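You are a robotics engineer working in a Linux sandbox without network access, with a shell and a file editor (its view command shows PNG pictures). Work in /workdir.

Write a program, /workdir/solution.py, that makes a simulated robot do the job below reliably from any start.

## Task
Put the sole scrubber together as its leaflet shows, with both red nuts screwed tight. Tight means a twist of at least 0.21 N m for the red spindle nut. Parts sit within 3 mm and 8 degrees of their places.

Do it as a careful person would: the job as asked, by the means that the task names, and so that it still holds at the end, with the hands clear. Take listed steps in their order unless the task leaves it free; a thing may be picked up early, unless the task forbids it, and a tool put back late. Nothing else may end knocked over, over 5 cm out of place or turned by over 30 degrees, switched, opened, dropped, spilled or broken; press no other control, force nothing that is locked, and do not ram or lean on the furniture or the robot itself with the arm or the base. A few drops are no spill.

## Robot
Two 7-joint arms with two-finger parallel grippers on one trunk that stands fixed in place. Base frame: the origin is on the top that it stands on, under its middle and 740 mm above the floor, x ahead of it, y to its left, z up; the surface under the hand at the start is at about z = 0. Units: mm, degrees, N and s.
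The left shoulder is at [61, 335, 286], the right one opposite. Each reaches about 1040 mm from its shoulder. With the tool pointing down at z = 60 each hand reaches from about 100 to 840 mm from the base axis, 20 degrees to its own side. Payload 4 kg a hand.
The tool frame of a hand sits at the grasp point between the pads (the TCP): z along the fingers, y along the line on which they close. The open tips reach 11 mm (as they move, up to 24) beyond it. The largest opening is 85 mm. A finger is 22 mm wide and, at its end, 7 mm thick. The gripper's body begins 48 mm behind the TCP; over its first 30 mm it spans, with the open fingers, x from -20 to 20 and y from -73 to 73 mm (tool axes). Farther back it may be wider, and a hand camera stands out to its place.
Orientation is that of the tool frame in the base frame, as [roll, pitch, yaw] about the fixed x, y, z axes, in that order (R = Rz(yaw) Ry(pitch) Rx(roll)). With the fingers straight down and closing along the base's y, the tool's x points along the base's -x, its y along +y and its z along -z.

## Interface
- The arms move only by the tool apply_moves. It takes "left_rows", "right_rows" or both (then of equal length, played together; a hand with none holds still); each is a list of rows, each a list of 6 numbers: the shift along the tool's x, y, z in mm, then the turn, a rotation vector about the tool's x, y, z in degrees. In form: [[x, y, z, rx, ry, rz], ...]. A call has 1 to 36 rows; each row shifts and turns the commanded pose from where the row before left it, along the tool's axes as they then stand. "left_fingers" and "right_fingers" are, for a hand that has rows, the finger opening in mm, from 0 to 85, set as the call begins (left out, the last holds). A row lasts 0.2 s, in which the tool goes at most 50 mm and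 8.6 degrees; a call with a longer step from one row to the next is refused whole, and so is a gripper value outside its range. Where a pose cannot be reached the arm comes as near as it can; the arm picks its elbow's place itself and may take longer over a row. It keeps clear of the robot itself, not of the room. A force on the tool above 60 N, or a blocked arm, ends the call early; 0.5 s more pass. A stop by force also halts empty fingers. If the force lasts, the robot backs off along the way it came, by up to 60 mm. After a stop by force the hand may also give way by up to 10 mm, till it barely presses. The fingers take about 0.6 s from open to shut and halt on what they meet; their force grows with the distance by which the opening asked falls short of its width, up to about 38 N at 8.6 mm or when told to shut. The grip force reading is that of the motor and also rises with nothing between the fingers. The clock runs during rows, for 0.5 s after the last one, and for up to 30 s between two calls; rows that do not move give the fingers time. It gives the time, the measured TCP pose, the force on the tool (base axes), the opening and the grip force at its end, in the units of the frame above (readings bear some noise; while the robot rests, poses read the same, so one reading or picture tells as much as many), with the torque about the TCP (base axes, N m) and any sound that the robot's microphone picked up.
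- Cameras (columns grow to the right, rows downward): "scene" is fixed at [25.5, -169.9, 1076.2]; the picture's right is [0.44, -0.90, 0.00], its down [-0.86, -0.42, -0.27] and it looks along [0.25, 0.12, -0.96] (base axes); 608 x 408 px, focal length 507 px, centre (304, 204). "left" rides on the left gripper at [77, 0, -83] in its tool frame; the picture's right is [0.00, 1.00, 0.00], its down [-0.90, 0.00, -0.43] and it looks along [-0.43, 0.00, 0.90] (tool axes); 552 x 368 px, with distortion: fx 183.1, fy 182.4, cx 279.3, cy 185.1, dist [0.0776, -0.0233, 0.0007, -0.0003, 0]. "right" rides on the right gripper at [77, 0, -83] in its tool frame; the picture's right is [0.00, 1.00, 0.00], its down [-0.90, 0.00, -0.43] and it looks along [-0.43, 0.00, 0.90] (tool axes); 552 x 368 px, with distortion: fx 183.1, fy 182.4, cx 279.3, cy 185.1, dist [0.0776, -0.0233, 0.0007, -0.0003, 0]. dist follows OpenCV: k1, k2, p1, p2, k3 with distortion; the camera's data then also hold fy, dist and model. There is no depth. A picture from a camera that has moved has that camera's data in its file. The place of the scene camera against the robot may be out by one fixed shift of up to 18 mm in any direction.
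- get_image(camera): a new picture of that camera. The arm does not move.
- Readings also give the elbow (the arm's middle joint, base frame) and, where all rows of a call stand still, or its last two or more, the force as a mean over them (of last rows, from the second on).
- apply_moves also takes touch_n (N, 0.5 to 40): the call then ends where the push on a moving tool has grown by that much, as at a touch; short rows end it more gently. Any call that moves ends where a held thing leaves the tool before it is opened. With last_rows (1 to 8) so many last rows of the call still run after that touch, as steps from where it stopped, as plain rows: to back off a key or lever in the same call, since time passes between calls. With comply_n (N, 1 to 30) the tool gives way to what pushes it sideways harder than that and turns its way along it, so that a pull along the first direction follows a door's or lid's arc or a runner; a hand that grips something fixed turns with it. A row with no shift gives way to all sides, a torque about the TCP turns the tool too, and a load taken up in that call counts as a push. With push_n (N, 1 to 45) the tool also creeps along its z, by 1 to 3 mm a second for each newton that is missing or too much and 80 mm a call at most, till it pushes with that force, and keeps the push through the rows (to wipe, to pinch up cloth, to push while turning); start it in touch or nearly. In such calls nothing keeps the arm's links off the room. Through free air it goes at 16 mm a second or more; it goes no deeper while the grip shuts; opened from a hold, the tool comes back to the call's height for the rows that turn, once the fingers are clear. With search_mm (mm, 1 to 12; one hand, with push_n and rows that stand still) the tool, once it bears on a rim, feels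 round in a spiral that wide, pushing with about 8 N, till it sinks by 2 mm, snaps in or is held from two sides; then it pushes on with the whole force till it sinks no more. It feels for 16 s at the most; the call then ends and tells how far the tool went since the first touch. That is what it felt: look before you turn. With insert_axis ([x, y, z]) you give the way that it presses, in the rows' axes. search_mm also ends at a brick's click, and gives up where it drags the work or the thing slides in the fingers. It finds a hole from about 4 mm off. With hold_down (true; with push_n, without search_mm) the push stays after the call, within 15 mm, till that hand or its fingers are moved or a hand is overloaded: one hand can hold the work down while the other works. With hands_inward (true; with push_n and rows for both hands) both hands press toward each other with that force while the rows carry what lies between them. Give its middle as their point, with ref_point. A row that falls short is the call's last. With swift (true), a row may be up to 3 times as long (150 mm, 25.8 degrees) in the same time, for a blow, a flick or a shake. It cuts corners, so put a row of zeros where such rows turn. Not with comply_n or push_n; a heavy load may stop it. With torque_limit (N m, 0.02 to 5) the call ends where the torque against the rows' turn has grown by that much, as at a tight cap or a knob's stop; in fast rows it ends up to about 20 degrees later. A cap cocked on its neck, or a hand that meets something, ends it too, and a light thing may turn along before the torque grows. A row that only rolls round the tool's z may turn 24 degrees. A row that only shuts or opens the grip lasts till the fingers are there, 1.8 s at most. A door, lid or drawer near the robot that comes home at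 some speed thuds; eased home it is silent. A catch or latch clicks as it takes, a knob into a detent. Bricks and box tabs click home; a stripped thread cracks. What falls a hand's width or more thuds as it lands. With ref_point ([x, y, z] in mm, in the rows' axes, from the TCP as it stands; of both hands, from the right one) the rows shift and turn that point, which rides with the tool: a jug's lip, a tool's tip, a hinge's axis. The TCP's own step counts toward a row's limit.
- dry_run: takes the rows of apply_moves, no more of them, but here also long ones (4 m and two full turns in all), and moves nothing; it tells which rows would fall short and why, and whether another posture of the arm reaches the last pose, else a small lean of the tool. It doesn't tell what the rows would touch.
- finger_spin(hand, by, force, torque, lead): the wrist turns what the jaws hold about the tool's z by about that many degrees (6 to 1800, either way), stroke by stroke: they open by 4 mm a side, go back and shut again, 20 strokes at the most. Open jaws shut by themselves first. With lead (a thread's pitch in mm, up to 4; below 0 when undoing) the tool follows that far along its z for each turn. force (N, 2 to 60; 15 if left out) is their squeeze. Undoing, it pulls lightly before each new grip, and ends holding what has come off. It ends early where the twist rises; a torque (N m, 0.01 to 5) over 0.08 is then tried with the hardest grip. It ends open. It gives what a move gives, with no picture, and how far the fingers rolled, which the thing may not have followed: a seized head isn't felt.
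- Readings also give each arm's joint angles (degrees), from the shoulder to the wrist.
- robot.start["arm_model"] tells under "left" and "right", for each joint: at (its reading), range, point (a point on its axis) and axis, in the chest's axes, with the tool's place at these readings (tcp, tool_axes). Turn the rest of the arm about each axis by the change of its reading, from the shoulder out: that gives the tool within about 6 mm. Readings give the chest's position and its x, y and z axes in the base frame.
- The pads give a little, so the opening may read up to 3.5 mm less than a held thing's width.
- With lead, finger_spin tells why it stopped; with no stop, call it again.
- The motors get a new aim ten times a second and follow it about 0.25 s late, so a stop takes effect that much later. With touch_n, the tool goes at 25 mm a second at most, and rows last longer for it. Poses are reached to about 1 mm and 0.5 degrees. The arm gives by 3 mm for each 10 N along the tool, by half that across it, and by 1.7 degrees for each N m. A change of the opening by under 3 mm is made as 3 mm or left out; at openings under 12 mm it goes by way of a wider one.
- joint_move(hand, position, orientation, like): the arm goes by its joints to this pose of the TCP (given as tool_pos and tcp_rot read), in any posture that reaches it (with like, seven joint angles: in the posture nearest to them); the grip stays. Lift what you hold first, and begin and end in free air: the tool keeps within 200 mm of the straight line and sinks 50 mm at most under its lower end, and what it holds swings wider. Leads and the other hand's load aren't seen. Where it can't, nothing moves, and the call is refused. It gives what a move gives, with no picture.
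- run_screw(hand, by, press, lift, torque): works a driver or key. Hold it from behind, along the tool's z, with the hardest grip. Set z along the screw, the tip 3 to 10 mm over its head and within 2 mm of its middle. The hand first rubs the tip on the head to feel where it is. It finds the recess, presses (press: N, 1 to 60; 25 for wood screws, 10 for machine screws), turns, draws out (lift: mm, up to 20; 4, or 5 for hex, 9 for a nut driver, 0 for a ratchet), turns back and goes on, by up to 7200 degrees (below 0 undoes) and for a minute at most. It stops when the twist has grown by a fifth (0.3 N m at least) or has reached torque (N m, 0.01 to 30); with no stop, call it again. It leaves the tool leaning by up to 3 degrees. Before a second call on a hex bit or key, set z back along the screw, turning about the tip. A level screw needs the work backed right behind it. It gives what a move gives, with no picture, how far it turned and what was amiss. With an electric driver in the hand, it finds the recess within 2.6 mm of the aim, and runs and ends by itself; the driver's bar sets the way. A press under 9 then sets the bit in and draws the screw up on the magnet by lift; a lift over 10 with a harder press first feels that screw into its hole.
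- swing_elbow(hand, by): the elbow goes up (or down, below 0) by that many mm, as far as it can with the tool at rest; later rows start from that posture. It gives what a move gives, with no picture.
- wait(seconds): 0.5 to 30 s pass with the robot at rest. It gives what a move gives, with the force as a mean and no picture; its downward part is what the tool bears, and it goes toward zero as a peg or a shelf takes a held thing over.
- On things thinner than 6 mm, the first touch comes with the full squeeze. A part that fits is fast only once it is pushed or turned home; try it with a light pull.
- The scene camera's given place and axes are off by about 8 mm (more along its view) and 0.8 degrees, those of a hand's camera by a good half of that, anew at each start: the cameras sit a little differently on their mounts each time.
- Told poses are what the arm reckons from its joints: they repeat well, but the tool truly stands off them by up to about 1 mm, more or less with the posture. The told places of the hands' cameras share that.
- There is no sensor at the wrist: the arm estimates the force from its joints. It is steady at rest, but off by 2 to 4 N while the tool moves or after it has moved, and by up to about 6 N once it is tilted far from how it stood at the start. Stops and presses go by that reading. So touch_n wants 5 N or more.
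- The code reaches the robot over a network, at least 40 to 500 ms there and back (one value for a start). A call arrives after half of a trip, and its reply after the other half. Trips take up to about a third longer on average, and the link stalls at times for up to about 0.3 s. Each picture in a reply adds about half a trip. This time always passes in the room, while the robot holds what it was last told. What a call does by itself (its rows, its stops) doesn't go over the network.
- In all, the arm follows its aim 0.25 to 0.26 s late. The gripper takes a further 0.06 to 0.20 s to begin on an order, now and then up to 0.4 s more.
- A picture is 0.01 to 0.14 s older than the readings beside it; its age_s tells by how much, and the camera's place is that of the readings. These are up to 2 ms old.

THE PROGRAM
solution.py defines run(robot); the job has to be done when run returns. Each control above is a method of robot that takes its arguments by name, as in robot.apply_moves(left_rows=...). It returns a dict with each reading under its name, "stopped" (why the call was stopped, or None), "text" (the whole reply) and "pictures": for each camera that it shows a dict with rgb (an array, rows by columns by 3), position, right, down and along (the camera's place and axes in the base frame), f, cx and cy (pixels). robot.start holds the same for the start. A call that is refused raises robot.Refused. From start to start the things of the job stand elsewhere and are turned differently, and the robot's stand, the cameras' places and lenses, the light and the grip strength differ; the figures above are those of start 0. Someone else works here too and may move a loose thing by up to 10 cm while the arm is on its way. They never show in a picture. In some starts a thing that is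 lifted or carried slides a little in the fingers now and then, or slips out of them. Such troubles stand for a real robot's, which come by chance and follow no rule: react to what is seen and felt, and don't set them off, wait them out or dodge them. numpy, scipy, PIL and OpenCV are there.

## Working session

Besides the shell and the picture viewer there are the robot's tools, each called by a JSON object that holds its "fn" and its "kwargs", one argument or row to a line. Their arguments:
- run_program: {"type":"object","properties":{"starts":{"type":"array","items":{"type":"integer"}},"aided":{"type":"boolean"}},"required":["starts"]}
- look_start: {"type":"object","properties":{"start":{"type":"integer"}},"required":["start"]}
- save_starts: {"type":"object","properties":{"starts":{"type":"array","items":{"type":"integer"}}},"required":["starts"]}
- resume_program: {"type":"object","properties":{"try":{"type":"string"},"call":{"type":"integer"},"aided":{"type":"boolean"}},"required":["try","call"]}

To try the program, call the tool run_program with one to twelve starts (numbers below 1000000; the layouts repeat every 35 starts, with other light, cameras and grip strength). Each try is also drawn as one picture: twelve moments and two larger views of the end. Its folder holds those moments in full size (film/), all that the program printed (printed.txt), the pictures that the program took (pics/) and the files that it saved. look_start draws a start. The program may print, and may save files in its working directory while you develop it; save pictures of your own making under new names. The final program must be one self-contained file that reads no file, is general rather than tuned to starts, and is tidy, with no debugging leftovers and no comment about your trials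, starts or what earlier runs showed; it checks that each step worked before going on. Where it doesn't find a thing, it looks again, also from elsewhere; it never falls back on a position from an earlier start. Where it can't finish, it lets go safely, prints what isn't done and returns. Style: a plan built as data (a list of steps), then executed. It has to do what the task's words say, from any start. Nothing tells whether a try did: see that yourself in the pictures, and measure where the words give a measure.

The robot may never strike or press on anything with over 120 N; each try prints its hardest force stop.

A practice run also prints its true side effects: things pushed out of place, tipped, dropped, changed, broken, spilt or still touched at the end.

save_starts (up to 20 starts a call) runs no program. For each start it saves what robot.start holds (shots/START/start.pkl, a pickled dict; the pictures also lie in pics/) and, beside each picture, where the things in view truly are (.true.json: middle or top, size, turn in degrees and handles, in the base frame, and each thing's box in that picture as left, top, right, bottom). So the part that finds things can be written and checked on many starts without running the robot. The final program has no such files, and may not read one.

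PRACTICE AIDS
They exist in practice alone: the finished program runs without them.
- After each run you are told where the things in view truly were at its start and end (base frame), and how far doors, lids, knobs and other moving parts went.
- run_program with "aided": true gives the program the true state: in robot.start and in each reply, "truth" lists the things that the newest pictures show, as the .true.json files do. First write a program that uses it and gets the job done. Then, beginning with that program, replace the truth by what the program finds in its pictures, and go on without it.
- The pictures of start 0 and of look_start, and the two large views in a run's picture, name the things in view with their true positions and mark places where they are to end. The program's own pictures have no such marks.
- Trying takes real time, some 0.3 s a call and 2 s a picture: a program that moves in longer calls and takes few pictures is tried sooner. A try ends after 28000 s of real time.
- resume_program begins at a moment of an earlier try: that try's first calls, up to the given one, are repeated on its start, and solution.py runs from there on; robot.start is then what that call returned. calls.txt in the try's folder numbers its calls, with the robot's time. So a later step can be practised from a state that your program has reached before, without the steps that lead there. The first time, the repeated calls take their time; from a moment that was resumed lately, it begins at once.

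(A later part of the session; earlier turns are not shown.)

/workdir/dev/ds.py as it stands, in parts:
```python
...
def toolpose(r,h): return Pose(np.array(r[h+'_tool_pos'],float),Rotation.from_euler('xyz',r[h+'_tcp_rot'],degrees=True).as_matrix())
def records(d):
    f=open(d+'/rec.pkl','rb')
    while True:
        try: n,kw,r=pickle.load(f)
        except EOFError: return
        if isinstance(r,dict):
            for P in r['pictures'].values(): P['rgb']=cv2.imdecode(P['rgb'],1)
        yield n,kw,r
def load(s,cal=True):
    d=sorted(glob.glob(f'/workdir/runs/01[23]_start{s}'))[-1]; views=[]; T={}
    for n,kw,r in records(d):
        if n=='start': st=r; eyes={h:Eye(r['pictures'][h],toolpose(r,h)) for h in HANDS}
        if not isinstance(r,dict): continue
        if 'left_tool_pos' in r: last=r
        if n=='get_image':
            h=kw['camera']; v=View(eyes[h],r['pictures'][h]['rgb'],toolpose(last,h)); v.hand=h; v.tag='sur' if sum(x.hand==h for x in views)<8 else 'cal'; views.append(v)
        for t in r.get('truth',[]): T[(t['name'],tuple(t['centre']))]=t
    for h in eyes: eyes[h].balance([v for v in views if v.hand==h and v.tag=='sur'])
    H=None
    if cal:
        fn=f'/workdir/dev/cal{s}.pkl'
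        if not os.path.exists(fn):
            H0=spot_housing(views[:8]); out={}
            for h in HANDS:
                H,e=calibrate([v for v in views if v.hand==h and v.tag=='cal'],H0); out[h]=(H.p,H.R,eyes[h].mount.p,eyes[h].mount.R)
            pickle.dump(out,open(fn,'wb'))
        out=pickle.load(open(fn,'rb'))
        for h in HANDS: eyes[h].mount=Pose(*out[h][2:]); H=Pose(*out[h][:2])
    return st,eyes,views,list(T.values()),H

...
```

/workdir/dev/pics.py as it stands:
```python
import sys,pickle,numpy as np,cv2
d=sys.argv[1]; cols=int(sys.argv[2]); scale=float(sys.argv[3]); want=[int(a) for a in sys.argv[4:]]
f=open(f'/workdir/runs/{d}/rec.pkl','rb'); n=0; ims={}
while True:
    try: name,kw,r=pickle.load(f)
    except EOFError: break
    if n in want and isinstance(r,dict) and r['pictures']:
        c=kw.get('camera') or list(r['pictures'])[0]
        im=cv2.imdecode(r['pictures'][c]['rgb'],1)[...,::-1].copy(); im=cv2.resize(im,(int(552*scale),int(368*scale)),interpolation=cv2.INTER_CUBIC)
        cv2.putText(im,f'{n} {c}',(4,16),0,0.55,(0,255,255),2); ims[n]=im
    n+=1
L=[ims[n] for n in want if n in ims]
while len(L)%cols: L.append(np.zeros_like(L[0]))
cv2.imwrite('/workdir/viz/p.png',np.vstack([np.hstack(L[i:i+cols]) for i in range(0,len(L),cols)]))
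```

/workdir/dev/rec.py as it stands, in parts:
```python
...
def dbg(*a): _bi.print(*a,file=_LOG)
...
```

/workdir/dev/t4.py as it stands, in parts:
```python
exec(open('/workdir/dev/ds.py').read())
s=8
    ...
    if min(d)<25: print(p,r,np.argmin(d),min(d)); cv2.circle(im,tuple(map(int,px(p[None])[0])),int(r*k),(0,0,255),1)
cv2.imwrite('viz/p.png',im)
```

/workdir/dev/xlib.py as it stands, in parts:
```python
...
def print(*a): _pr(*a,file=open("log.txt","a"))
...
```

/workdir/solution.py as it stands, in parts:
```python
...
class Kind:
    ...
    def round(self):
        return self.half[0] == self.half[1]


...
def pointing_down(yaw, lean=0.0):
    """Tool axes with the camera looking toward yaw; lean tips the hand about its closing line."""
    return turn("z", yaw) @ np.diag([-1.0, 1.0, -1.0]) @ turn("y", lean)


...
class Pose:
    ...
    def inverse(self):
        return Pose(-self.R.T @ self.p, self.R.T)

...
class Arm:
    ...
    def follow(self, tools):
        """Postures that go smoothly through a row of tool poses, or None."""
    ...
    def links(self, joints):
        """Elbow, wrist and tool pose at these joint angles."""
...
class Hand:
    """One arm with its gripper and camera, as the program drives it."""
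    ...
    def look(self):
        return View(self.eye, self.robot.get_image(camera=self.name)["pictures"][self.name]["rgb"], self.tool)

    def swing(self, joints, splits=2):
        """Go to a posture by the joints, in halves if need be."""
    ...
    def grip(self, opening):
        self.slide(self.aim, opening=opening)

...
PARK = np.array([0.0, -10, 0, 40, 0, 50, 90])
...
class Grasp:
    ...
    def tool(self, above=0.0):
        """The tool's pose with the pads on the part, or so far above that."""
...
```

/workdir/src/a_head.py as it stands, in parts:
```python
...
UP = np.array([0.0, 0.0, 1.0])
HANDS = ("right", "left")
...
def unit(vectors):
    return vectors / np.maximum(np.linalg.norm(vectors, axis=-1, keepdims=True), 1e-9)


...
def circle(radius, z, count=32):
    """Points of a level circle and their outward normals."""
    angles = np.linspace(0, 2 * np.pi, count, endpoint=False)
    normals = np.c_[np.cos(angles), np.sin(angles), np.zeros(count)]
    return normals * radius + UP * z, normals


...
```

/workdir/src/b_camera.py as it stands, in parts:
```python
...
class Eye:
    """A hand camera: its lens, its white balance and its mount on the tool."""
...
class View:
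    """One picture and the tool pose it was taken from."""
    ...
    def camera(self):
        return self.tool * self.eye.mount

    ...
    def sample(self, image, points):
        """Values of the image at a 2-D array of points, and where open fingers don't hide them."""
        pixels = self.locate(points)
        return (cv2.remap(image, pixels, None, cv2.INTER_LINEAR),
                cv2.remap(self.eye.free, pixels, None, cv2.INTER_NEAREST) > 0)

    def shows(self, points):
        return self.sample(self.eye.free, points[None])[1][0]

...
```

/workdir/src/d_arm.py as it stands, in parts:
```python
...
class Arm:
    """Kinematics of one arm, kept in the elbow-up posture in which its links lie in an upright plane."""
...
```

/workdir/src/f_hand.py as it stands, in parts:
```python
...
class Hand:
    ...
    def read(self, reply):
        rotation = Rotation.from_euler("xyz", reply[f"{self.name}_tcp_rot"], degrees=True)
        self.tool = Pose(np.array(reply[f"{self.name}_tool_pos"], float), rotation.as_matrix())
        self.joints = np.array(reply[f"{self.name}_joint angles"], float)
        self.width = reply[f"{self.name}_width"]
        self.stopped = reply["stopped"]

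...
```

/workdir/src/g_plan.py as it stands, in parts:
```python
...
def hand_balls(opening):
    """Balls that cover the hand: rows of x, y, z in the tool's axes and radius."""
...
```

```bash
cd /workdir && cat > dev/e10.py <<'EOF'
def run(robot):
    L,Rr=Hand(robot,'left'),Hand(robot,'right')
    def go(h,P):
        q=h.arm.follow([P]); 
        if q is None: dbg('no',P.p); return
        h.swing(q[0])
    # right camera looks level toward +y
    want=pointing_down(90,-64.5); cam=Rr.eye.mount
    go(Rr,Pose(np.array([450,-150,380.]),want))
    dbg((Rr.tool*cam).p,(Rr.tool*cam).R)
    for yaw,op in ((180,85),(180,50),(180,15),(90,50),(135,50)):
        go(L,Pose(np.array([450,60,290.]),pointing_down(yaw))); L.grip(op); Rr.look()
EOF
cat src/[a-g]_*.py dev/e10.py dev/rec.py > solution.py
```

```text
(no output)
```

{"fn": "run_program", "kwargs": {
  "starts": [0],
  "aided": true
}}

```text
start 0: the program ran to its end; ended at 37 s after 16 calls; force stops 0; side effects: none; picture: runs/016_start0/film.png
truly, at the start (base frame, mm): black brush ring middle [160.0, -18.0, 9.0], turned 155.0 degrees; blue brush ring middle [486.0, 230.0, 9.0], turned -63.0 degrees; white brush ring middle [392.0, 217.0, 9.0], turned -172.0 degrees; flange middle [310.0, 187.0, 5.0], turned 133.0 degrees; flange middle [213.0, 321.0, 5.0], turned 146.0 degrees; splash guard middle [421.0, 327.0, 31.0], turned 48.0 degrees; black brush ring middle [375.0, -239.0, 9.0], turned 120.0 degrees; blue brush ring middle [399.0, -371.0, 9.0], turned -150.0 degrees; white brush ring middle [293.0, -33.0, 9.0], turned 20.0 degrees; flange middle [265.0, -346.0, 5.0], turned 140.0 degrees; flange middle [277.0, -210.0, 5.0], turned -52.0 degrees; splash guard middle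 [525.0, -307.0, 31.0], turned 119.0 degrees; flat sole brush middle [175.0, 174.0, 16.0], turned 141.0 degrees; red spindle nut middle [292.0, 264.0, 7.0], turned 159.0 degrees; red spindle nut middle [263.0, -132.0, 7.0], turned 14.0 degrees; scrubber leaflet middle [630.0, -35.0, 133.0], turned -90.0 degrees
truly, at the end (base frame, mm): black brush ring middle [160.0, -18.0, 9.0], turned 155.0 degrees; blue brush ring middle [486.0, 230.0, 9.0], turned -63.0 degrees; white brush ring middle [392.0, 217.0, 9.0], turned -172.0 degrees; flange middle [310.0, 187.0, 5.0], turned 133.0 degrees; flange middle [213.0, 321.0, 5.0], turned 146.0 degrees; splash guard middle [421.0, 327.0, 31.0], turned 48.0 degrees; black brush ring middle [375.0, -239.0, 9.0], turned 120.0 degrees; blue brush ring middle [399.0, -371.0, 9.0], turned -150.0 degrees; white brush ring middle [293.0, -33.0, 9.0], turned 20.0 degrees; flange middle [265.0, -346.0, 5.0], turned 140.0 degrees; flange middle [277.0, -210.0, 5.0], turned -52.0 degrees; splash guard middle [525.0, -307.0, 31.0], turned 119.0 degrees; flat sole brush middle [175.0, 174.0, 16.0], turned 141.0 degrees; red spindle nut middle [292.0, 264.0, 7.0], turned 159.0 degrees; red spindle nut middle [263.0, -132.0, 7.0], turned 14.0 degrees; scrubber leaflet middle [630.0, -35.0, 133.0], turned -90.0 degrees
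```

```bash
cd /workdir && cat runs/016_start0/log.txt; cat > dev/t5.py <<'EOF'
exec(open('/workdir/dev/ds.py').read())
ims=[]
for n,kw,r in records('/workdir/runs/016_start0'):
    if n=='start': eye=Eye(r['pictures']['right'],toolpose(r,'right'))
    if not isinstance(r,dict): continue
    if 'left_tool_pos' in r: last=r
    if n=='get_image':
        v=View(eye,r['pictures']['right']['rgb'],toolpose(last,'right')); T=toolpose(last,'left'); w=last['left_width']
        k=1.35; us=np.arange(-125,125,1/k); zs=np.arange(35,-330,-1/k)[::-1]
        G=np.stack(np.broadcast_arrays(T.p[0]+us[None],T.p[1],T.p[2]-zs[:,None]),-1)
        im=v.sample(v.rgb[...,::-1].copy(),G)[0]; im=np.uint8(255*(im/255)**0.55)
        for b in hand_balls(w):
            p=T(b[:3]); c=v.camera.p; t=(T.p[1]-c[1])/(p[1]-c[1]); q=c+(p-c)*t
            cv2.circle(im,(int((q[0]-T.p[0]+125)*k),int((330+T.p[2]-q[2])*k)),int(b[3]*t*k),(0,0,255),1)
        for z in range(0,-330,-50): cv2.putText(im,str(z),(2,int((330+z)*k)),0,.4,(0,255,255)); cv2.line(im,(0,int((330+z)*k)),(12,int((330+z)*k)),(0,255,255))
        ims.append(im)
cv2.imwrite('viz/p.png',cv2.resize(np.hstack([ims[i] for i in (0,2,3,4)]),None,fx=1.4,fy=1.4,interpolation=cv2.INTER_CUBIC))
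EOF
python dev/t5.py
```

```text
[ 450.96 -259.08  345.71] [[-1.  0. -0.]
 [-0. -0.  1.]
 [ 0.  1.  0.]]
```

View /workdir/viz/p.png

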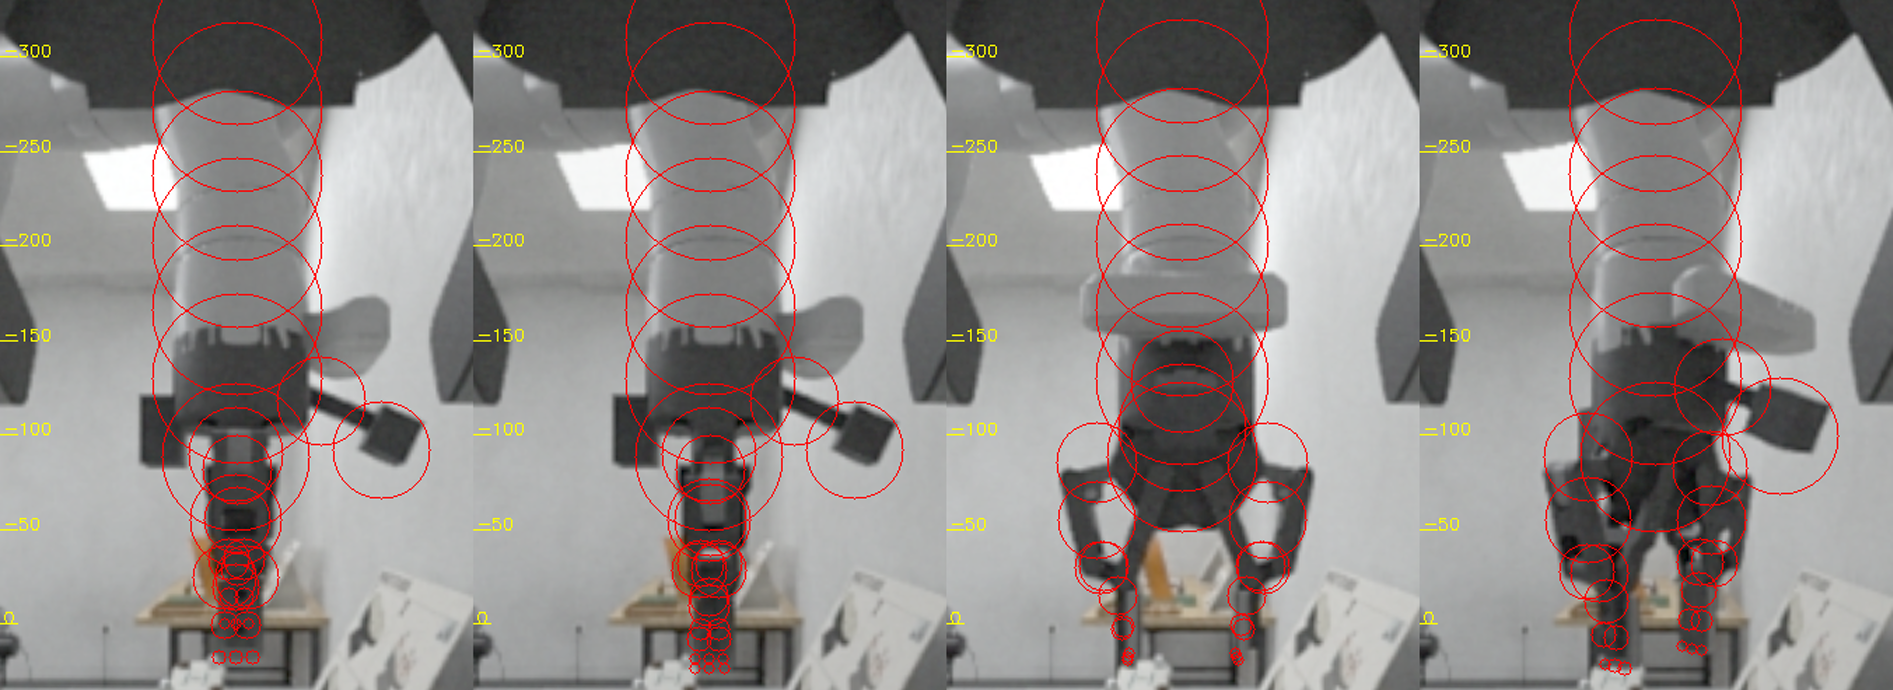

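```bash
cd /workdir && python - <<'EOF'
import pickle
st=pickle.load(open('runs/014_start0/rec.pkl','rb'))[2]
print(st['arm_model']['right']['range'])
EOF
cat > dev/e10.py <<'EOF'
def rows_to(h,q0,q1):
    n=1
    while True:
        P=[h.arm.links(q)[2] for q in np.linspace(q0,q1,n+1)]; P[0]=h.aim
        rows=[np.r_[(a.inverse()*b).p,Rotation.from_matrix(a.R.T@b.R).as_rotvec(degrees=True)] for a,b in zip(P,P[1:])]
        if max(np.linalg.norm(r[:3]) for r in rows)<45 and max(np.linalg.norm(r[3:]) for r in rows)<8: break
        n+=1
    for i in range(0,n,36):
        r=h.robot.apply_moves(**{h.name+'_rows':[x.tolist() for x in rows[i:i+36]]}); h.read(r)
    h.aim=P[-1]
    dbg(n,REC.clock,'err',round(np.linalg.norm(h.tool.p-h.aim.p),1),'goal',q1.round(),'dq',(h.joints-q1).round(),h.stopped)
    if np.linalg.norm(h.tool.p-h.aim.p)>4: h.aim=h.tool; dbg(r['text'][:300])
def run(robot):
    L,Rr=Hand(robot,'left'),Hand(robot,'right')
    L.swing(PARK); h=Rr; q=h.arm.follow([Pose(np.array([420,-200,300.]),pointing_down(-10))])[0]; h.swing(q)
    goals=[h.arm.follow([Pose(np.array([x,-y,z*1.]),pointing_down(-yaw,lean))])[0] for x,y,z,yaw,lean in SURVEY]+[PARK]
    goals+=[h.arm.follow([Pose(np.array([x,y,z*1.]),pointing_down(yaw,lean))])[0] for x,y,z,yaw,lean in [(430,-100,220,180,0),(200,200,220,250,0),(430,60,220,0,0),(130,-430,220,170,-30),(430,-100,220,90,0),(400,340,250,120,-20),(550,-400,220,200,30),(430,-100,220,90,0)]]+[PARK]
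    for g in goals: rows_to(h,q,g); q=g
EOF
cat src/[a-h]_*.py dev/e10.py dev/rec.py > solution.py
```

```text
[[-175.0, 175.0], [-126.0, 126.0], [-175.0, 175.0], [2.0, 145.0], [-175.0, 175.0], [-117.0, 117.0], [-175.0, 175.0]]
```

{"fn": "resume_program", "kwargs": {
  "try": "runs/016_start0",
  "call": 0,
  "aided": true
}}

```text
refused: call: 1 to 16 in that try
```

{"fn": "run_program", "kwargs": {
  "starts": [0],
  "aided": true
}}

```text
start 0: the program crashed; ended at 8 s after 2 calls; force stops 0; side effects: none; picture: runs/017_start0/film.png
truly, at the start (base frame, mm): black brush ring middle [160.0, -18.0, 9.0], turned 155.0 degrees; blue brush ring middle [486.0, 230.0, 9.0], turned -63.0 degrees; white brush ring middle [392.0, 217.0, 9.0], turned -172.0 degrees; flange middle [310.0, 187.0, 5.0], turned 133.0 degrees; flange middle [213.0, 321.0, 5.0], turned 146.0 degrees; splash guard middle [421.0, 327.0, 31.0], turned 48.0 degrees; black brush ring middle [375.0, -239.0, 9.0], turned 120.0 degrees; blue brush ring middle [399.0, -371.0, 9.0], turned -150.0 degrees; white brush ring middle [293.0, -33.0, 9.0], turned 20.0 degrees; flange middle [265.0, -346.0, 5.0], turned 140.0 degrees; flange middle [277.0, -210.0, 5.0], turned -52.0 degrees; splash guard middle [525.0, -307.0, 31.0], turned 119.0 degrees; flat sole brush middle [175.0, 174.0, 16.0], turned 141.0 degrees; red spindle nut middle [292.0, 264.0, 7.0], turned 159.0 degrees; red spindle nut middle [263.0, -132.0, 7.0], turned 14.0 degrees; scrubber leaflet middle [630.0, -35.0, 133.0], turned -90.0 degrees
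truly, at the end (base frame, mm): black brush ring middle [160.0, -18.0, 9.0], turned 155.0 degrees; blue brush ring middle [486.0, 230.0, 9.0], turned -63.0 degrees; white brush ring middle [392.0, 217.0, 9.0], turned -172.0 degrees; flange middle [310.0, 187.0, 5.0], turned 133.0 degrees; flange middle [213.0, 321.0, 5.0], turned 146.0 degrees; splash guard middle [421.0, 327.0, 31.0], turned 48.0 degrees; black brush ring middle [375.0, -239.0, 9.0], turned 120.0 degrees; blue brush ring middle [399.0, -371.0, 9.0], turned -150.0 degrees; white brush ring middle [293.0, -33.0, 9.0], turned 20.0 degrees; flange middle [265.0, -346.0, 5.0], turned 140.0 degrees; flange middle [277.0, -210.0, 5.0], turned -52.0 degrees; splash guard middle [525.0, -307.0, 31.0], turned 119.0 degrees; flat sole brush middle [175.0, 174.0, 16.0], turned 141.0 degrees; red spindle nut middle [292.0, 264.0, 7.0], turned 159.0 degrees; red spindle nut middle [263.0, -132.0, 7.0], turned 14.0 degrees; scrubber leaflet middle [630.0, -35.0, 133.0], turned -90.0 degrees
Traceback (most recent call last):
  File "solution.py", line 1278, in run
    try: _run(REC)
         ~~~~^^^^^
  File "solution.py", line 1244, in run
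    goals+=[h.arm.follow([Pose(np.array([x,y,z*1.]),pointing_down(yaw,lean))])[0] for x,y,z,yaw,lean in [(430,-100,220,180,0),(200,200,220,250,0),(430,60,220,0,0),(130,-430,220,170,-30),(430,-100,220,90,0),(400,340,250,120,-20),(550,-400,220,200,30),(430,-100,220,90,0)]]+[PARK]
            ~~~~~~~~~~~~~~~~~~~~~~~~~~~~~~~~~~~~~~~~~~~~~~~~~~~~~~~~~~~~~~~~~~^^^
TypeError: 'NoneType' object is not subscriptable
```

```bash
cd /workdir && sed -i 's/goals+=\[h.arm.follow(\[Pose(np.array(\[x,y,z\*1.\]),pointing_down(yaw,lean))\])\[0\]/goals+=[(h.arm.follow([Pose(np.array([x,y,z*1.]),pointing_down(yaw,lean))]) or [PARK])[0]/' dev/e10.py && cat src/[a-h]_*.py dev/e10.py dev/rec.py > solution.py
```

```text
(no output)
```

{"fn": "resume_program", "kwargs": {
  "try": "runs/017_start0",
  "call": 2
}}

```text
start 0: the program crashed; ended at 8 s after 0 calls; force stops 0; side effects: none; picture: runs/018_start0/film.png
truly, at the start (base frame, mm): black brush ring middle [160.0, -18.0, 9.0], turned 155.0 degrees; blue brush ring middle [486.0, 230.0, 9.0], turned -63.0 degrees; white brush ring middle [392.0, 217.0, 9.0], turned -172.0 degrees; flange middle [310.0, 187.0, 5.0], turned 133.0 degrees; flange middle [213.0, 321.0, 5.0], turned 146.0 degrees; splash guard middle [421.0, 327.0, 31.0], turned 48.0 degrees; black brush ring middle [375.0, -239.0, 9.0], turned 120.0 degrees; blue brush ring middle [399.0, -371.0, 9.0], turned -150.0 degrees; white brush ring middle [293.0, -33.0, 9.0], turned 20.0 degrees; flange middle [265.0, -346.0, 5.0], turned 140.0 degrees; flange middle [277.0, -210.0, 5.0], turned -52.0 degrees; splash guard middle [525.0, -307.0, 31.0], turned 119.0 degrees; flat sole brush middle [175.0, 174.0, 16.0], turned 141.0 degrees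; red spindle nut middle [292.0, 264.0, 7.0], turned 159.0 degrees; red spindle nut middle [263.0, -132.0, 7.0], turned 14.0 degrees; scrubber leaflet middle [630.0, -35.0, 133.0], turned -90.0 degrees
truly, at the end (base frame, mm): black brush ring middle [160.0, -18.0, 9.0], turned 155.0 degrees; blue brush ring middle [486.0, 230.0, 9.0], turned -63.0 degrees; white brush ring middle [392.0, 217.0, 9.0], turned -172.0 degrees; flange middle [310.0, 187.0, 5.0], turned 133.0 degrees; flange middle [213.0, 321.0, 5.0], turned 146.0 degrees; splash guard middle [421.0, 327.0, 31.0], turned 48.0 degrees; black brush ring middle [375.0, -239.0, 9.0], turned 120.0 degrees; blue brush ring middle [399.0, -371.0, 9.0], turned -150.0 degrees; white brush ring middle [293.0, -33.0, 9.0], turned 20.0 degrees; flange middle [265.0, -346.0, 5.0], turned 140.0 degrees; flange middle [277.0, -210.0, 5.0], turned -52.0 degrees; splash guard middle [525.0, -307.0, 31.0], turned 119.0 degrees; flat sole brush middle [175.0, 174.0, 16.0], turned 141.0 degrees; red spindle nut middle [292.0, 264.0, 7.0], turned 159.0 degrees; red spindle nut middle [263.0, -132.0, 7.0], turned 14.0 degrees; scrubber leaflet middle [630.0, -35.0, 133.0], turned -90.0 degrees
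Traceback (most recent call last):
  File "solution.py", line 1278, in run
    try: _run(REC)
         ~~~~^^^^^
  File "solution.py", line 1241, in run
    L,Rr=Hand(robot,'left'),Hand(robot,'right')
         ~~~~^^^^^^^^^^^^^^
  File "solution.py", line 673, in __init__
    self.eye = Eye(robot.start["pictures"][name], self.tool)
                   ~~~~~~~~~~~~~~~~~~~~~~~^^^^^^
KeyError: 'left'
```

```bash
cd /workdir && cat runs/018_start0/log.txt
```

```text
Traceback (most recent call last):
  File "solution.py", line 1278, in run
    try: _run(REC)
         ~~~~^^^^^
  File "solution.py", line 1241, in run
    L,Rr=Hand(robot,'left'),Hand(robot,'right')
         ~~~~^^^^^^^^^^^^^^
  File "solution.py", line 673, in __init__
    self.eye = Eye(robot.start["pictures"][name], self.tool)
                   ~~~~~~~~~~~~~~~~~~~~~~~^^^^^^
KeyError: 'left'
```

{"fn": "run_program", "kwargs": {
  "starts": [0],
  "aided": true
}}

```text
start 0: the program ran to its end; ended at 79 s after 20 calls; force stops 0; side effects: none; picture: runs/019_start0/film.png
truly, at the start (base frame, mm): black brush ring middle [160.0, -18.0, 9.0], turned 155.0 degrees; blue brush ring middle [486.0, 230.0, 9.0], turned -63.0 degrees; white brush ring middle [392.0, 217.0, 9.0], turned -172.0 degrees; flange middle [310.0, 187.0, 5.0], turned 133.0 degrees; flange middle [213.0, 321.0, 5.0], turned 146.0 degrees; splash guard middle [421.0, 327.0, 31.0], turned 48.0 degrees; black brush ring middle [375.0, -239.0, 9.0], turned 120.0 degrees; blue brush ring middle [399.0, -371.0, 9.0], turned -150.0 degrees; white brush ring middle [293.0, -33.0, 9.0], turned 20.0 degrees; flange middle [265.0, -346.0, 5.0], turned 140.0 degrees; flange middle [277.0, -210.0, 5.0],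 turned -52.0 degrees; splash guard middle [525.0, -307.0, 31.0], turned 119.0 degrees; flat sole brush middle [175.0, 174.0, 16.0], turned 141.0 degrees; red spindle nut middle [292.0, 264.0, 7.0], turned 159.0 degrees; red spindle nut middle [263.0, -132.0, 7.0], turned 14.0 degrees; scrubber leaflet middle [630.0, -35.0, 133.0], turned -90.0 degrees
truly, at the end (base frame, mm): black brush ring middle [160.0, -18.0, 9.0], turned 155.0 degrees; blue brush ring middle [486.0, 230.0, 9.0], turned -63.0 degrees; white brush ring middle [392.0, 217.0, 9.0], turned -172.0 degrees; flange middle [310.0, 187.0, 5.0], turned 133.0 degrees; flange middle [213.0, 321.0, 5.0], turned 146.0 degrees; splash guard middle [421.0, 327.0, 31.0], turned 48.0 degrees; black brush ring middle [375.0, -239.0, 9.0], turned 120.0 degrees; blue brush ring middle [399.0, -371.0, 9.0], turned -150.0 degrees; white brush ring middle [293.0, -33.0, 9.0], turned 20.0 degrees; flange middle [265.0, -346.0, 5.0], turned 140.0 degrees; flange middle [277.0, -210.0, 5.0], turned -52.0 degrees; splash guard middle [525.0, -307.0, 31.0], turned 119.0 degrees; flat sole brush middle [175.0, 174.0, 16.0], turned 141.0 degrees; red spindle nut middle [292.0, 264.0, 7.0], turned 159.0 degrees; red spindle nut middle [263.0, -132.0, 7.0], turned 14.0 degrees
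```

```bash
cd /workdir && cat runs/019_start0/log.txt
```

```text
1 8.3 err 0.4 goal [ 20.  11.  -0.  95.  -0.  74. 150.] dq [-2.  0. -2. -0.  1.  0. -0.] None
4 10.5 err 0.8 goal [  7.  15.  -0.  88.   5.  69. 152.] dq [ 3. -0.  4.  0. -1. -0.  1.] None
9 13.0 err 0.7 goal [16. 19. -0. 90. 15. 75. 70.] dq [12. -0. 17.  1. -5. -1.  5.] None
4 15.2 err 0.8 goal [ 29.   2.  -0. 115.  17.  75.  49.] dq [10. -0. 11.  0. -0. -0.  1.] None
9 18.4 err 0.9 goal [  9.  13.  -0. 103.   2.  84.   6.] dq [22.  0. 27.  1. -4. -0.  7.] None
4 20.6 err 0.9 goal [ 33.   6.  -0. 107.  -0.  67. -33.] dq [16. -0. 18.  0. -2.  0.  3.] None
4 22.8 err 0.8 goal [ 50.   4.  -0. 111.  -8.  72. -47.] dq [ 8. -0.  9.  0. -1.  0.  1.] None
11 25.8 err 0.5 goal [  37.   -5.   -0.  121.  -15.   57. -115.] dq [12. -0. 11.  0.  1. -0. -1.] None
31 32.8 err 0.9 goal [  0. -10.   0.  40.   0.  50.  90.] dq [ 63.  -3.  22.  -0.  48.   7. -17.] None
24 38.2 err 0.5 goal [ 32.  22.  -0.  96.  -0.  62. -32.] dq [ 41.  10.  63.   1. -30.   7.  29.] None
10 40.9 err 0.9 goal [75. 36. -0. 72. -0. 72. -5.] dq [ 21.   4.  40.   1. -25.   4.  19.] None
14 44.5 err 0.7 goal [ 46.  35.  -0.  74.  -0.  71. 134.] dq [ 8.  0. 15.  0. -9.  0.  7.] None
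25 50.3 err 7.5 goal [-30.   4.  -0. 130.  10.  75.  15.] dq [81. 12. 92.  2. -7. -2. 20.] None
clock: 50.3
left_tool_pos: [449.4, 330.8, 1025.9]
left_tcp_rot: [-80.3, 0.2, -90.0]
left_force: [-3.4, 4.4, -1.3]
left_ft_torque: [0.34, -0.02, -0.32]
left_width: 85.3
left_grasp_force: 0.0
left_joint angles: [-0.6, -9.7, 0.3, 39.3, -1.1, 50.7, 90.8]
left_elbow: [-11.1, 335.1, 701.1]
right_tool_pos:
14 53.9 err 23.7 goal [  32.   22.   -0.   96.   -0.   62. -122.] dq [ 44.  35. 103.   2. -57.  35.  57.] None
clock: 53.9
left_tool_pos: [449.5, 330.6, 1026.0]
left_tcp_rot: [-80.3, 0.2, -90.0]
left_force: [-2.7, 5.1, -1.9]
left_ft_torque: [0.35, -0.07, -0.4]
left_width: 85.3
left_grasp_force: 0.1
left_joint angles: [-0.6, -9.7, 0.3, 39.3, -1.1, 50.7, 90.8]
left_elbow: [-11.1, 335.1, 701.1]
right_tool_pos: 
34 61.8 err 2.2 goal [  0. -10.   0.  40.   0.  50.  90.] dq [110.  24. 165.   1. -63.  12.  23.] None
23 67.7 err 2.4 goal [-20.  17.  -0. 112. -37.  32.  68.] dq [ 47.  10.  66.   2. -29.  22.  25.] None
16 71.6 err 0.2 goal [  32.   22.   -0.   96.   -0.   62. -122.] dq [ 48.  31.  96.   2. -52.  28.  51.] None
31 78.6 err 2.3 goal [  0. -10.   0.  40.   0.  50.  90.] dq [121.  23. 167.   0. -54.  10.  20.] None
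```

```bash
cd /workdir && cat > dev/t6.py <<'EOF'
exec(open('/workdir/dev/ds.py').read())
def recs(d):
    f=open(d+'/rec.pkl','rb')
    while True:
        try: yield pickle.load(f)
        except EOFError: return
N=0; ok=[]
for d in sys.argv[1:]:
    for i,(n,kw,r) in enumerate(recs(d)):
        if n=='start': arms={h:Arm(r,h) for h in HANDS}
        if n=='joint_move':
            h=kw['hand']; q0=np.array(last[h+'_joint angles']); q1=np.array(kw['like']); P=np.array([arms[h].links(q)[2].p for q in np.linspace(q0,q1,30)])
            u=P[-1]-P[0]; t=np.clip((P-P[0])@u/max(u@u,1e-9),0,1); dev=np.linalg.norm(P-P[0]-t[:,None]*u,axis=1).max(); sink=min(P[0,2],P[-1,2])-P[:,2].min()
            N+=1
            if isinstance(r,str): print(d[-11:],i,h[0],'REFUSED',round(dev),round(sink),q0.round(),q1.round())
            else:
                dq=np.array(r[h+'_joint angles'])-q1
                if np.abs(dq).max()>9 and not r['stopped']: print(d[-11:],i,h[0],'dq',dq.round(),round(dev),round(sink),q0.round(),q1.round())
                else: ok.append((dev,sink,np.abs(dq).max()))
        if isinstance(r,dict) and 'left_tool_pos' in r: last=r
print(N,np.percentile(ok,[50,90,99,100],axis=0))
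EOF
python dev/t6.py runs/014_start* runs/013_start1* | cut -c1-200 | head -70
```

```text
/014_start0 223 r REFUSED 237 0 [  14.    8.   -3.  130. -164.  -58.   33.] [ 55.  26.  -0.  95.  20.  46. -58.]
/014_start0 224 r REFUSED 142 0 [  14.    8.   -3.  130. -164.  -58.   33.] [ 34.  17.  -1. 113. -72.  -6. -12.]
/014_start0 226 r REFUSED 37 0 [  24.   13.   -2.  121. -118.  -32.   11.] [ 34.  17.  -1. 113. -72.  -6. -12.]
/014_start0 270 l REFUSED 197 0 [ 55.  40.  -4.  61.  12.  74. 120.] [  0. -10.   0.  40.   0.  50.  90.]
/014_start1 30 r REFUSED 195 0 [ 41.  37.  -3.  74.   2.  70. 131.] [  0. -10.   0.  40.   0.  50.  90.]
/014_start1 180 l REFUSED 118 2 [  19.   37.    1.   95.   23.   82. -152.] [ 12.  -1.   0.  97. -63.  41. 117.]
/014_start1 196 l REFUSED 115 1 [  8.  -1.  -4.  96. -62.  41. 116.] [  19.   37.    0.   95.   24.   82. -152.]
/014_start8 227 l REFUSED 140 11 [ 33.  21.  -7.  78. -69.  25. 103.] [  22.   44.    0.   81.   13.   94. -164.]
/014_start8 312 r REFUSED 283 2 [ -49.   11.   -1.  133. -163.  -63.   20.] [ -69.  -12.   -0.  138.   -0.   53. -111.]
/014_start8 315 r REFUSED 148 0 [ -47.    3.   -0.  145. -125.  -35.  -16.] [-90. -14.  -0. 140.  -0.  54.  90.]
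/014_start8 320 r REFUSED 241 0 [-103.   -2.  -51.  147. -121.  -24.  -10.] [ 20.  11.  -0.  95.  -0.  74. 150.]
/014_start8 493 l dq [-9.  0. -9. -0.  1. -0. -1.] 7 1 [ 32.   6.  -1. 108.   0.  66. -32.] [ 50.   4.   0. 111.  -8.  72. -47.]
013_start18 14 r dq [-9.  0. -9. -0.  1. -0. -0.] 7 1 [ 32.   6.  -1. 107.   0.  67. -33.] [ 50.   4.  -0. 111.  -8.  72. -47.]
791 [[  7.18   0.     1.6 ]
 [154.24   1.29   4.13]
 [264.95   4.05   7.89]
 [416.97  11.49 191.24]]
```

```bash
cd /workdir && cp -r src dev/src_v1 && cat dev/t_plan.py && cat dev/t_hard.py | head -30; cat > dev/t7.py <<'EOF'
exec(open('/workdir/dev/ds.py').read())
st,eyes,views,T,H=load(1)
t=[t for t in T if 'nut' in t['name']][0]; c=np.array(t['centre']); ims=[]
for n,kw,r in records('/workdir/runs/014_start1'):
    pass
EOF
python dev/pics.py 014_start0 3 0.85 69 99 117 259 399 405 412 407 396
```

```text
exec(open('dev/ds.py').read())
class R: pass
def world(s):
    st,eyes,views,T,H=load(s); r=R(); r.start=st; job=Job(r); b=job.bench; b.housing={h:H for h in HANDS}
    for t in T:
        k=kindof(t['name'])
        if k: [p for p in b.parts if p.name==k and not p.pose][0].pose=truepose(t)
    for d in pickle.load(open(f'dev/sol{s}.pkl','rb')):
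        x=Solid.__new__(Solid); x.__dict__=d; b.others.append(x)
    for h in job.hands: h.joints=PARK; h.parked=True
    return job,b
if __name__=='__main__':
  for s in map(int,sys.argv[1:]):
    job,b=world(s); t0=time.time(); out=[]
    for a,name,side in PLAN:
        if a!='mount': continue
        g=b.choose_grasp(name,side)
        if not g: out.append(f'NONE {name}'); continue
        gap=b.picking(g,b.solids(g.hand,g.part)); seat,pl=b.placing(g.hand,g.part,g.hold(),side); h=g.hand
        for o in job.hands:
            if o is not h: o.parked=True; o.joints=PARK
        q=h.arm.follow(g.descent())[0]; r1=b.route(h,q); h.joints=q; h.load=g; h.width=g.part.kind.width
        q=h.arm.follow(lowering(g.part.kind,seat,g.hold()))[0]; r2=b.route(h,q); h.joints=q; h.load=None; h.parked=False
        if gap<8 or abs(g.lean)>20 or pl<1 or len(r1)+len(r2)>4: out.append(f'{name} {g.part.pose.p[:2].astype(int)} {h.name[0]} y{g.yaw%360:.0f} l{g.lean} gap {gap:.0f} pl {pl:.0f} r{len(r1)}{len(r2)}')
        g.part.pose,g.part.mounted=seat,True
    print(s,'%.0fs'%(time.time()-t0),' | '.join(out),flush=True)
exec(open('dev/t_plan.py').read().split("if __name__")[0])
def why(g,solids):
    k=g.part.kind; balls=hand_balls(k.width+SPARE); worst=(999,)
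    qs=g.hand.arm.follow(g.descent())
    for back,q in zip(APPROACH,qs):
        e,w,tool=g.hand.arm.links(q); P=np.r_[tool(balls[:,:3]),np.linspace(w,e,7),np.linspace(e,g.hand.arm.shoulder,9)[:5]]; r=np.r_[balls[:,3],np.full(12,50.)]
        for s in solids:
            d=s.distance(P)-r; i=d.argmin()
            if d[i]<worst[0]: worst=(round(d[i],1),back,balls[i].round() if i<len(balls) else 'arm%d'%(i-len(balls)),s.middle[:2].round(),round(s.top))
    return worst,qs[0].round(),qs[-1].round()
for s,xy in eval(sys.argv[1]):
    job,b=world(s); part=min(b.parts,key=lambda p:np.linalg.norm(p.pose.p[:2]-xy)); b.parts=[part]
    print('==',s,part.name,part.pose.p,round(part.pose.yaw),[ (x.corners[:,1].min().round(),x.corners[:,1].max().round(),x.corners[:,0].min().round()) for x in b.others if x.slope.any()] if xy[0]>450 else '')
    for h in job.hands:
        S=b.solids(h,part); O=[Grasp(h,part,y,l) for l in LEANS for y in part.pose.yaw+np.arange(0,360,10 if part.kind.round else 180)]
        O=sorted([(b.picking(g,S),i) +(g,) for i,g in enumerate(O)],reverse=True)[:2]
        for gap,_,g in O:
            if gap>-900: print('  ',h.name,round(g.yaw%360),g.lean,round(gap),*why(g,S))
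```

```bash
cd /workdir && python dev/calls.py 014_start0 58 420 | grep -n image | awk '{print $1}' | cut -d: -f2 | tr '\n' ' '
```

```text
58 60 62 65 68 73 75 77 80 83 88 91 93 96 99 106 108 110 113 116 121 123 125 128 131 136 138 140 143 146 151 155 157 160 163 168 170 172 175 178 183 185 187 190 193 198 201 203 206 209 214 216 218 221 235 237 240 243 248 250 252 255 258 269 275 277 280 283 325 327 330 333 375 377 380 383 388 390 392 395 398 403 406 413 415 417 420 
```

```bash
cd /workdir && python dev/pics.py 014_start0 3 0.9 68 83 99 116 193 209 258 398 406
```

```text
(no output)
```

View /workdir/viz/p.png

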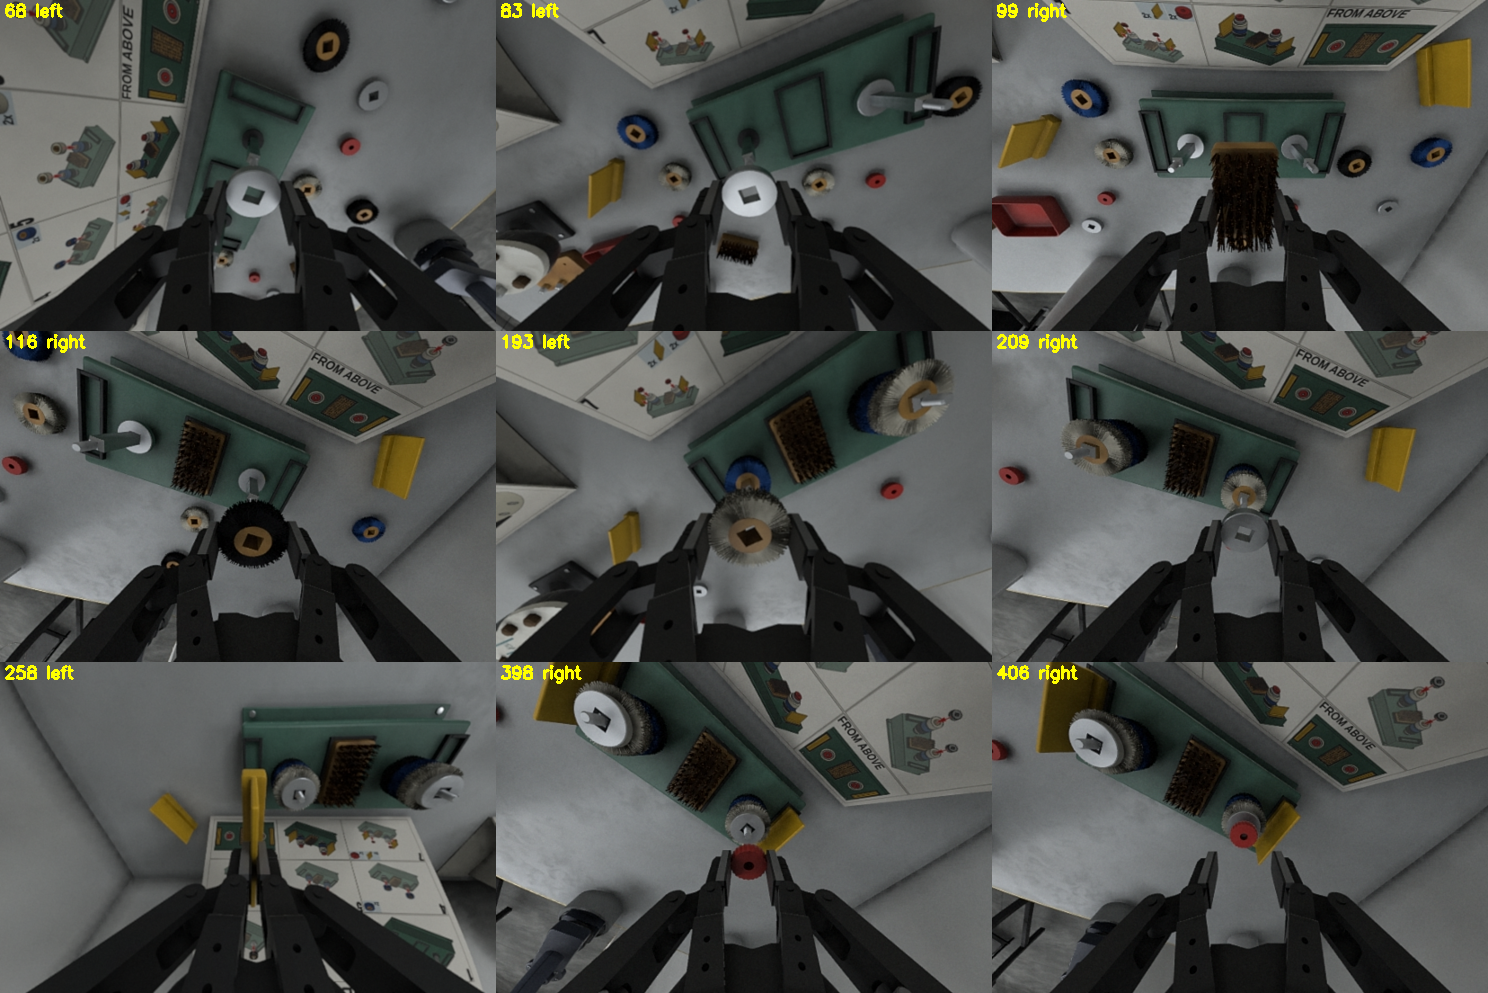

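```bash
cd /workdir && cat > dev/t7.py <<'EOF'
exec(open('/workdir/dev/ds.py').read())
C=[]
for d in ('014_start0','014_start1','014_start8','014_start19'):
  for i,(n,kw,r) in enumerate(records('/workdir/runs/'+d)):
    if n=='start': eyes={h:Eye(r['pictures'][h],toolpose(r,h)) for h in HANDS}
    if not isinstance(r,dict): continue
    if 'left_tool_pos' in r: last=r
    if n=='get_image':
        h=kw['camera']; v=View(eyes[h],r['pictures'][h]['rgb'],toolpose(last,h))
        for t in r['truth']:
            if 'nut' in t['name']:
                c=np.array(t['centre']); e=v.camera.p-c; el=np.degrees(np.arcsin(e[2]/np.linalg.norm(e)))
                if v.shows(c[None])[0] and np.linalg.norm(e)<230: C.append((el,np.linalg.norm(e),v,c))
C.sort(key=lambda x:x[0]+x[1]*0.15); ims=[]
for el,dist,v,c in C[:8]:
    f=unit(c-v.camera.p); rt=unit(np.cross(f,UP)); dn=np.cross(f,rt); s=np.arange(-22,22,0.13)
    im=v.sample(v.rgb[...,::-1].copy(),c+s[None,:,None]*rt+s[:,None,None]*dn)[0]; im=np.uint8(255*(im/255)**0.7)
    cv2.putText(im,'%.0f deg %.0f mm z%d'%(el,dist,c[2]),(3,14),0,.5,(0,255,255)); ims.append(im)
cv2.imwrite('viz/p.png',np.vstack([np.hstack(ims[:4]),np.hstack(ims[4:8])]))
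EOF
python dev/t7.py
```

```text
(no output)
```

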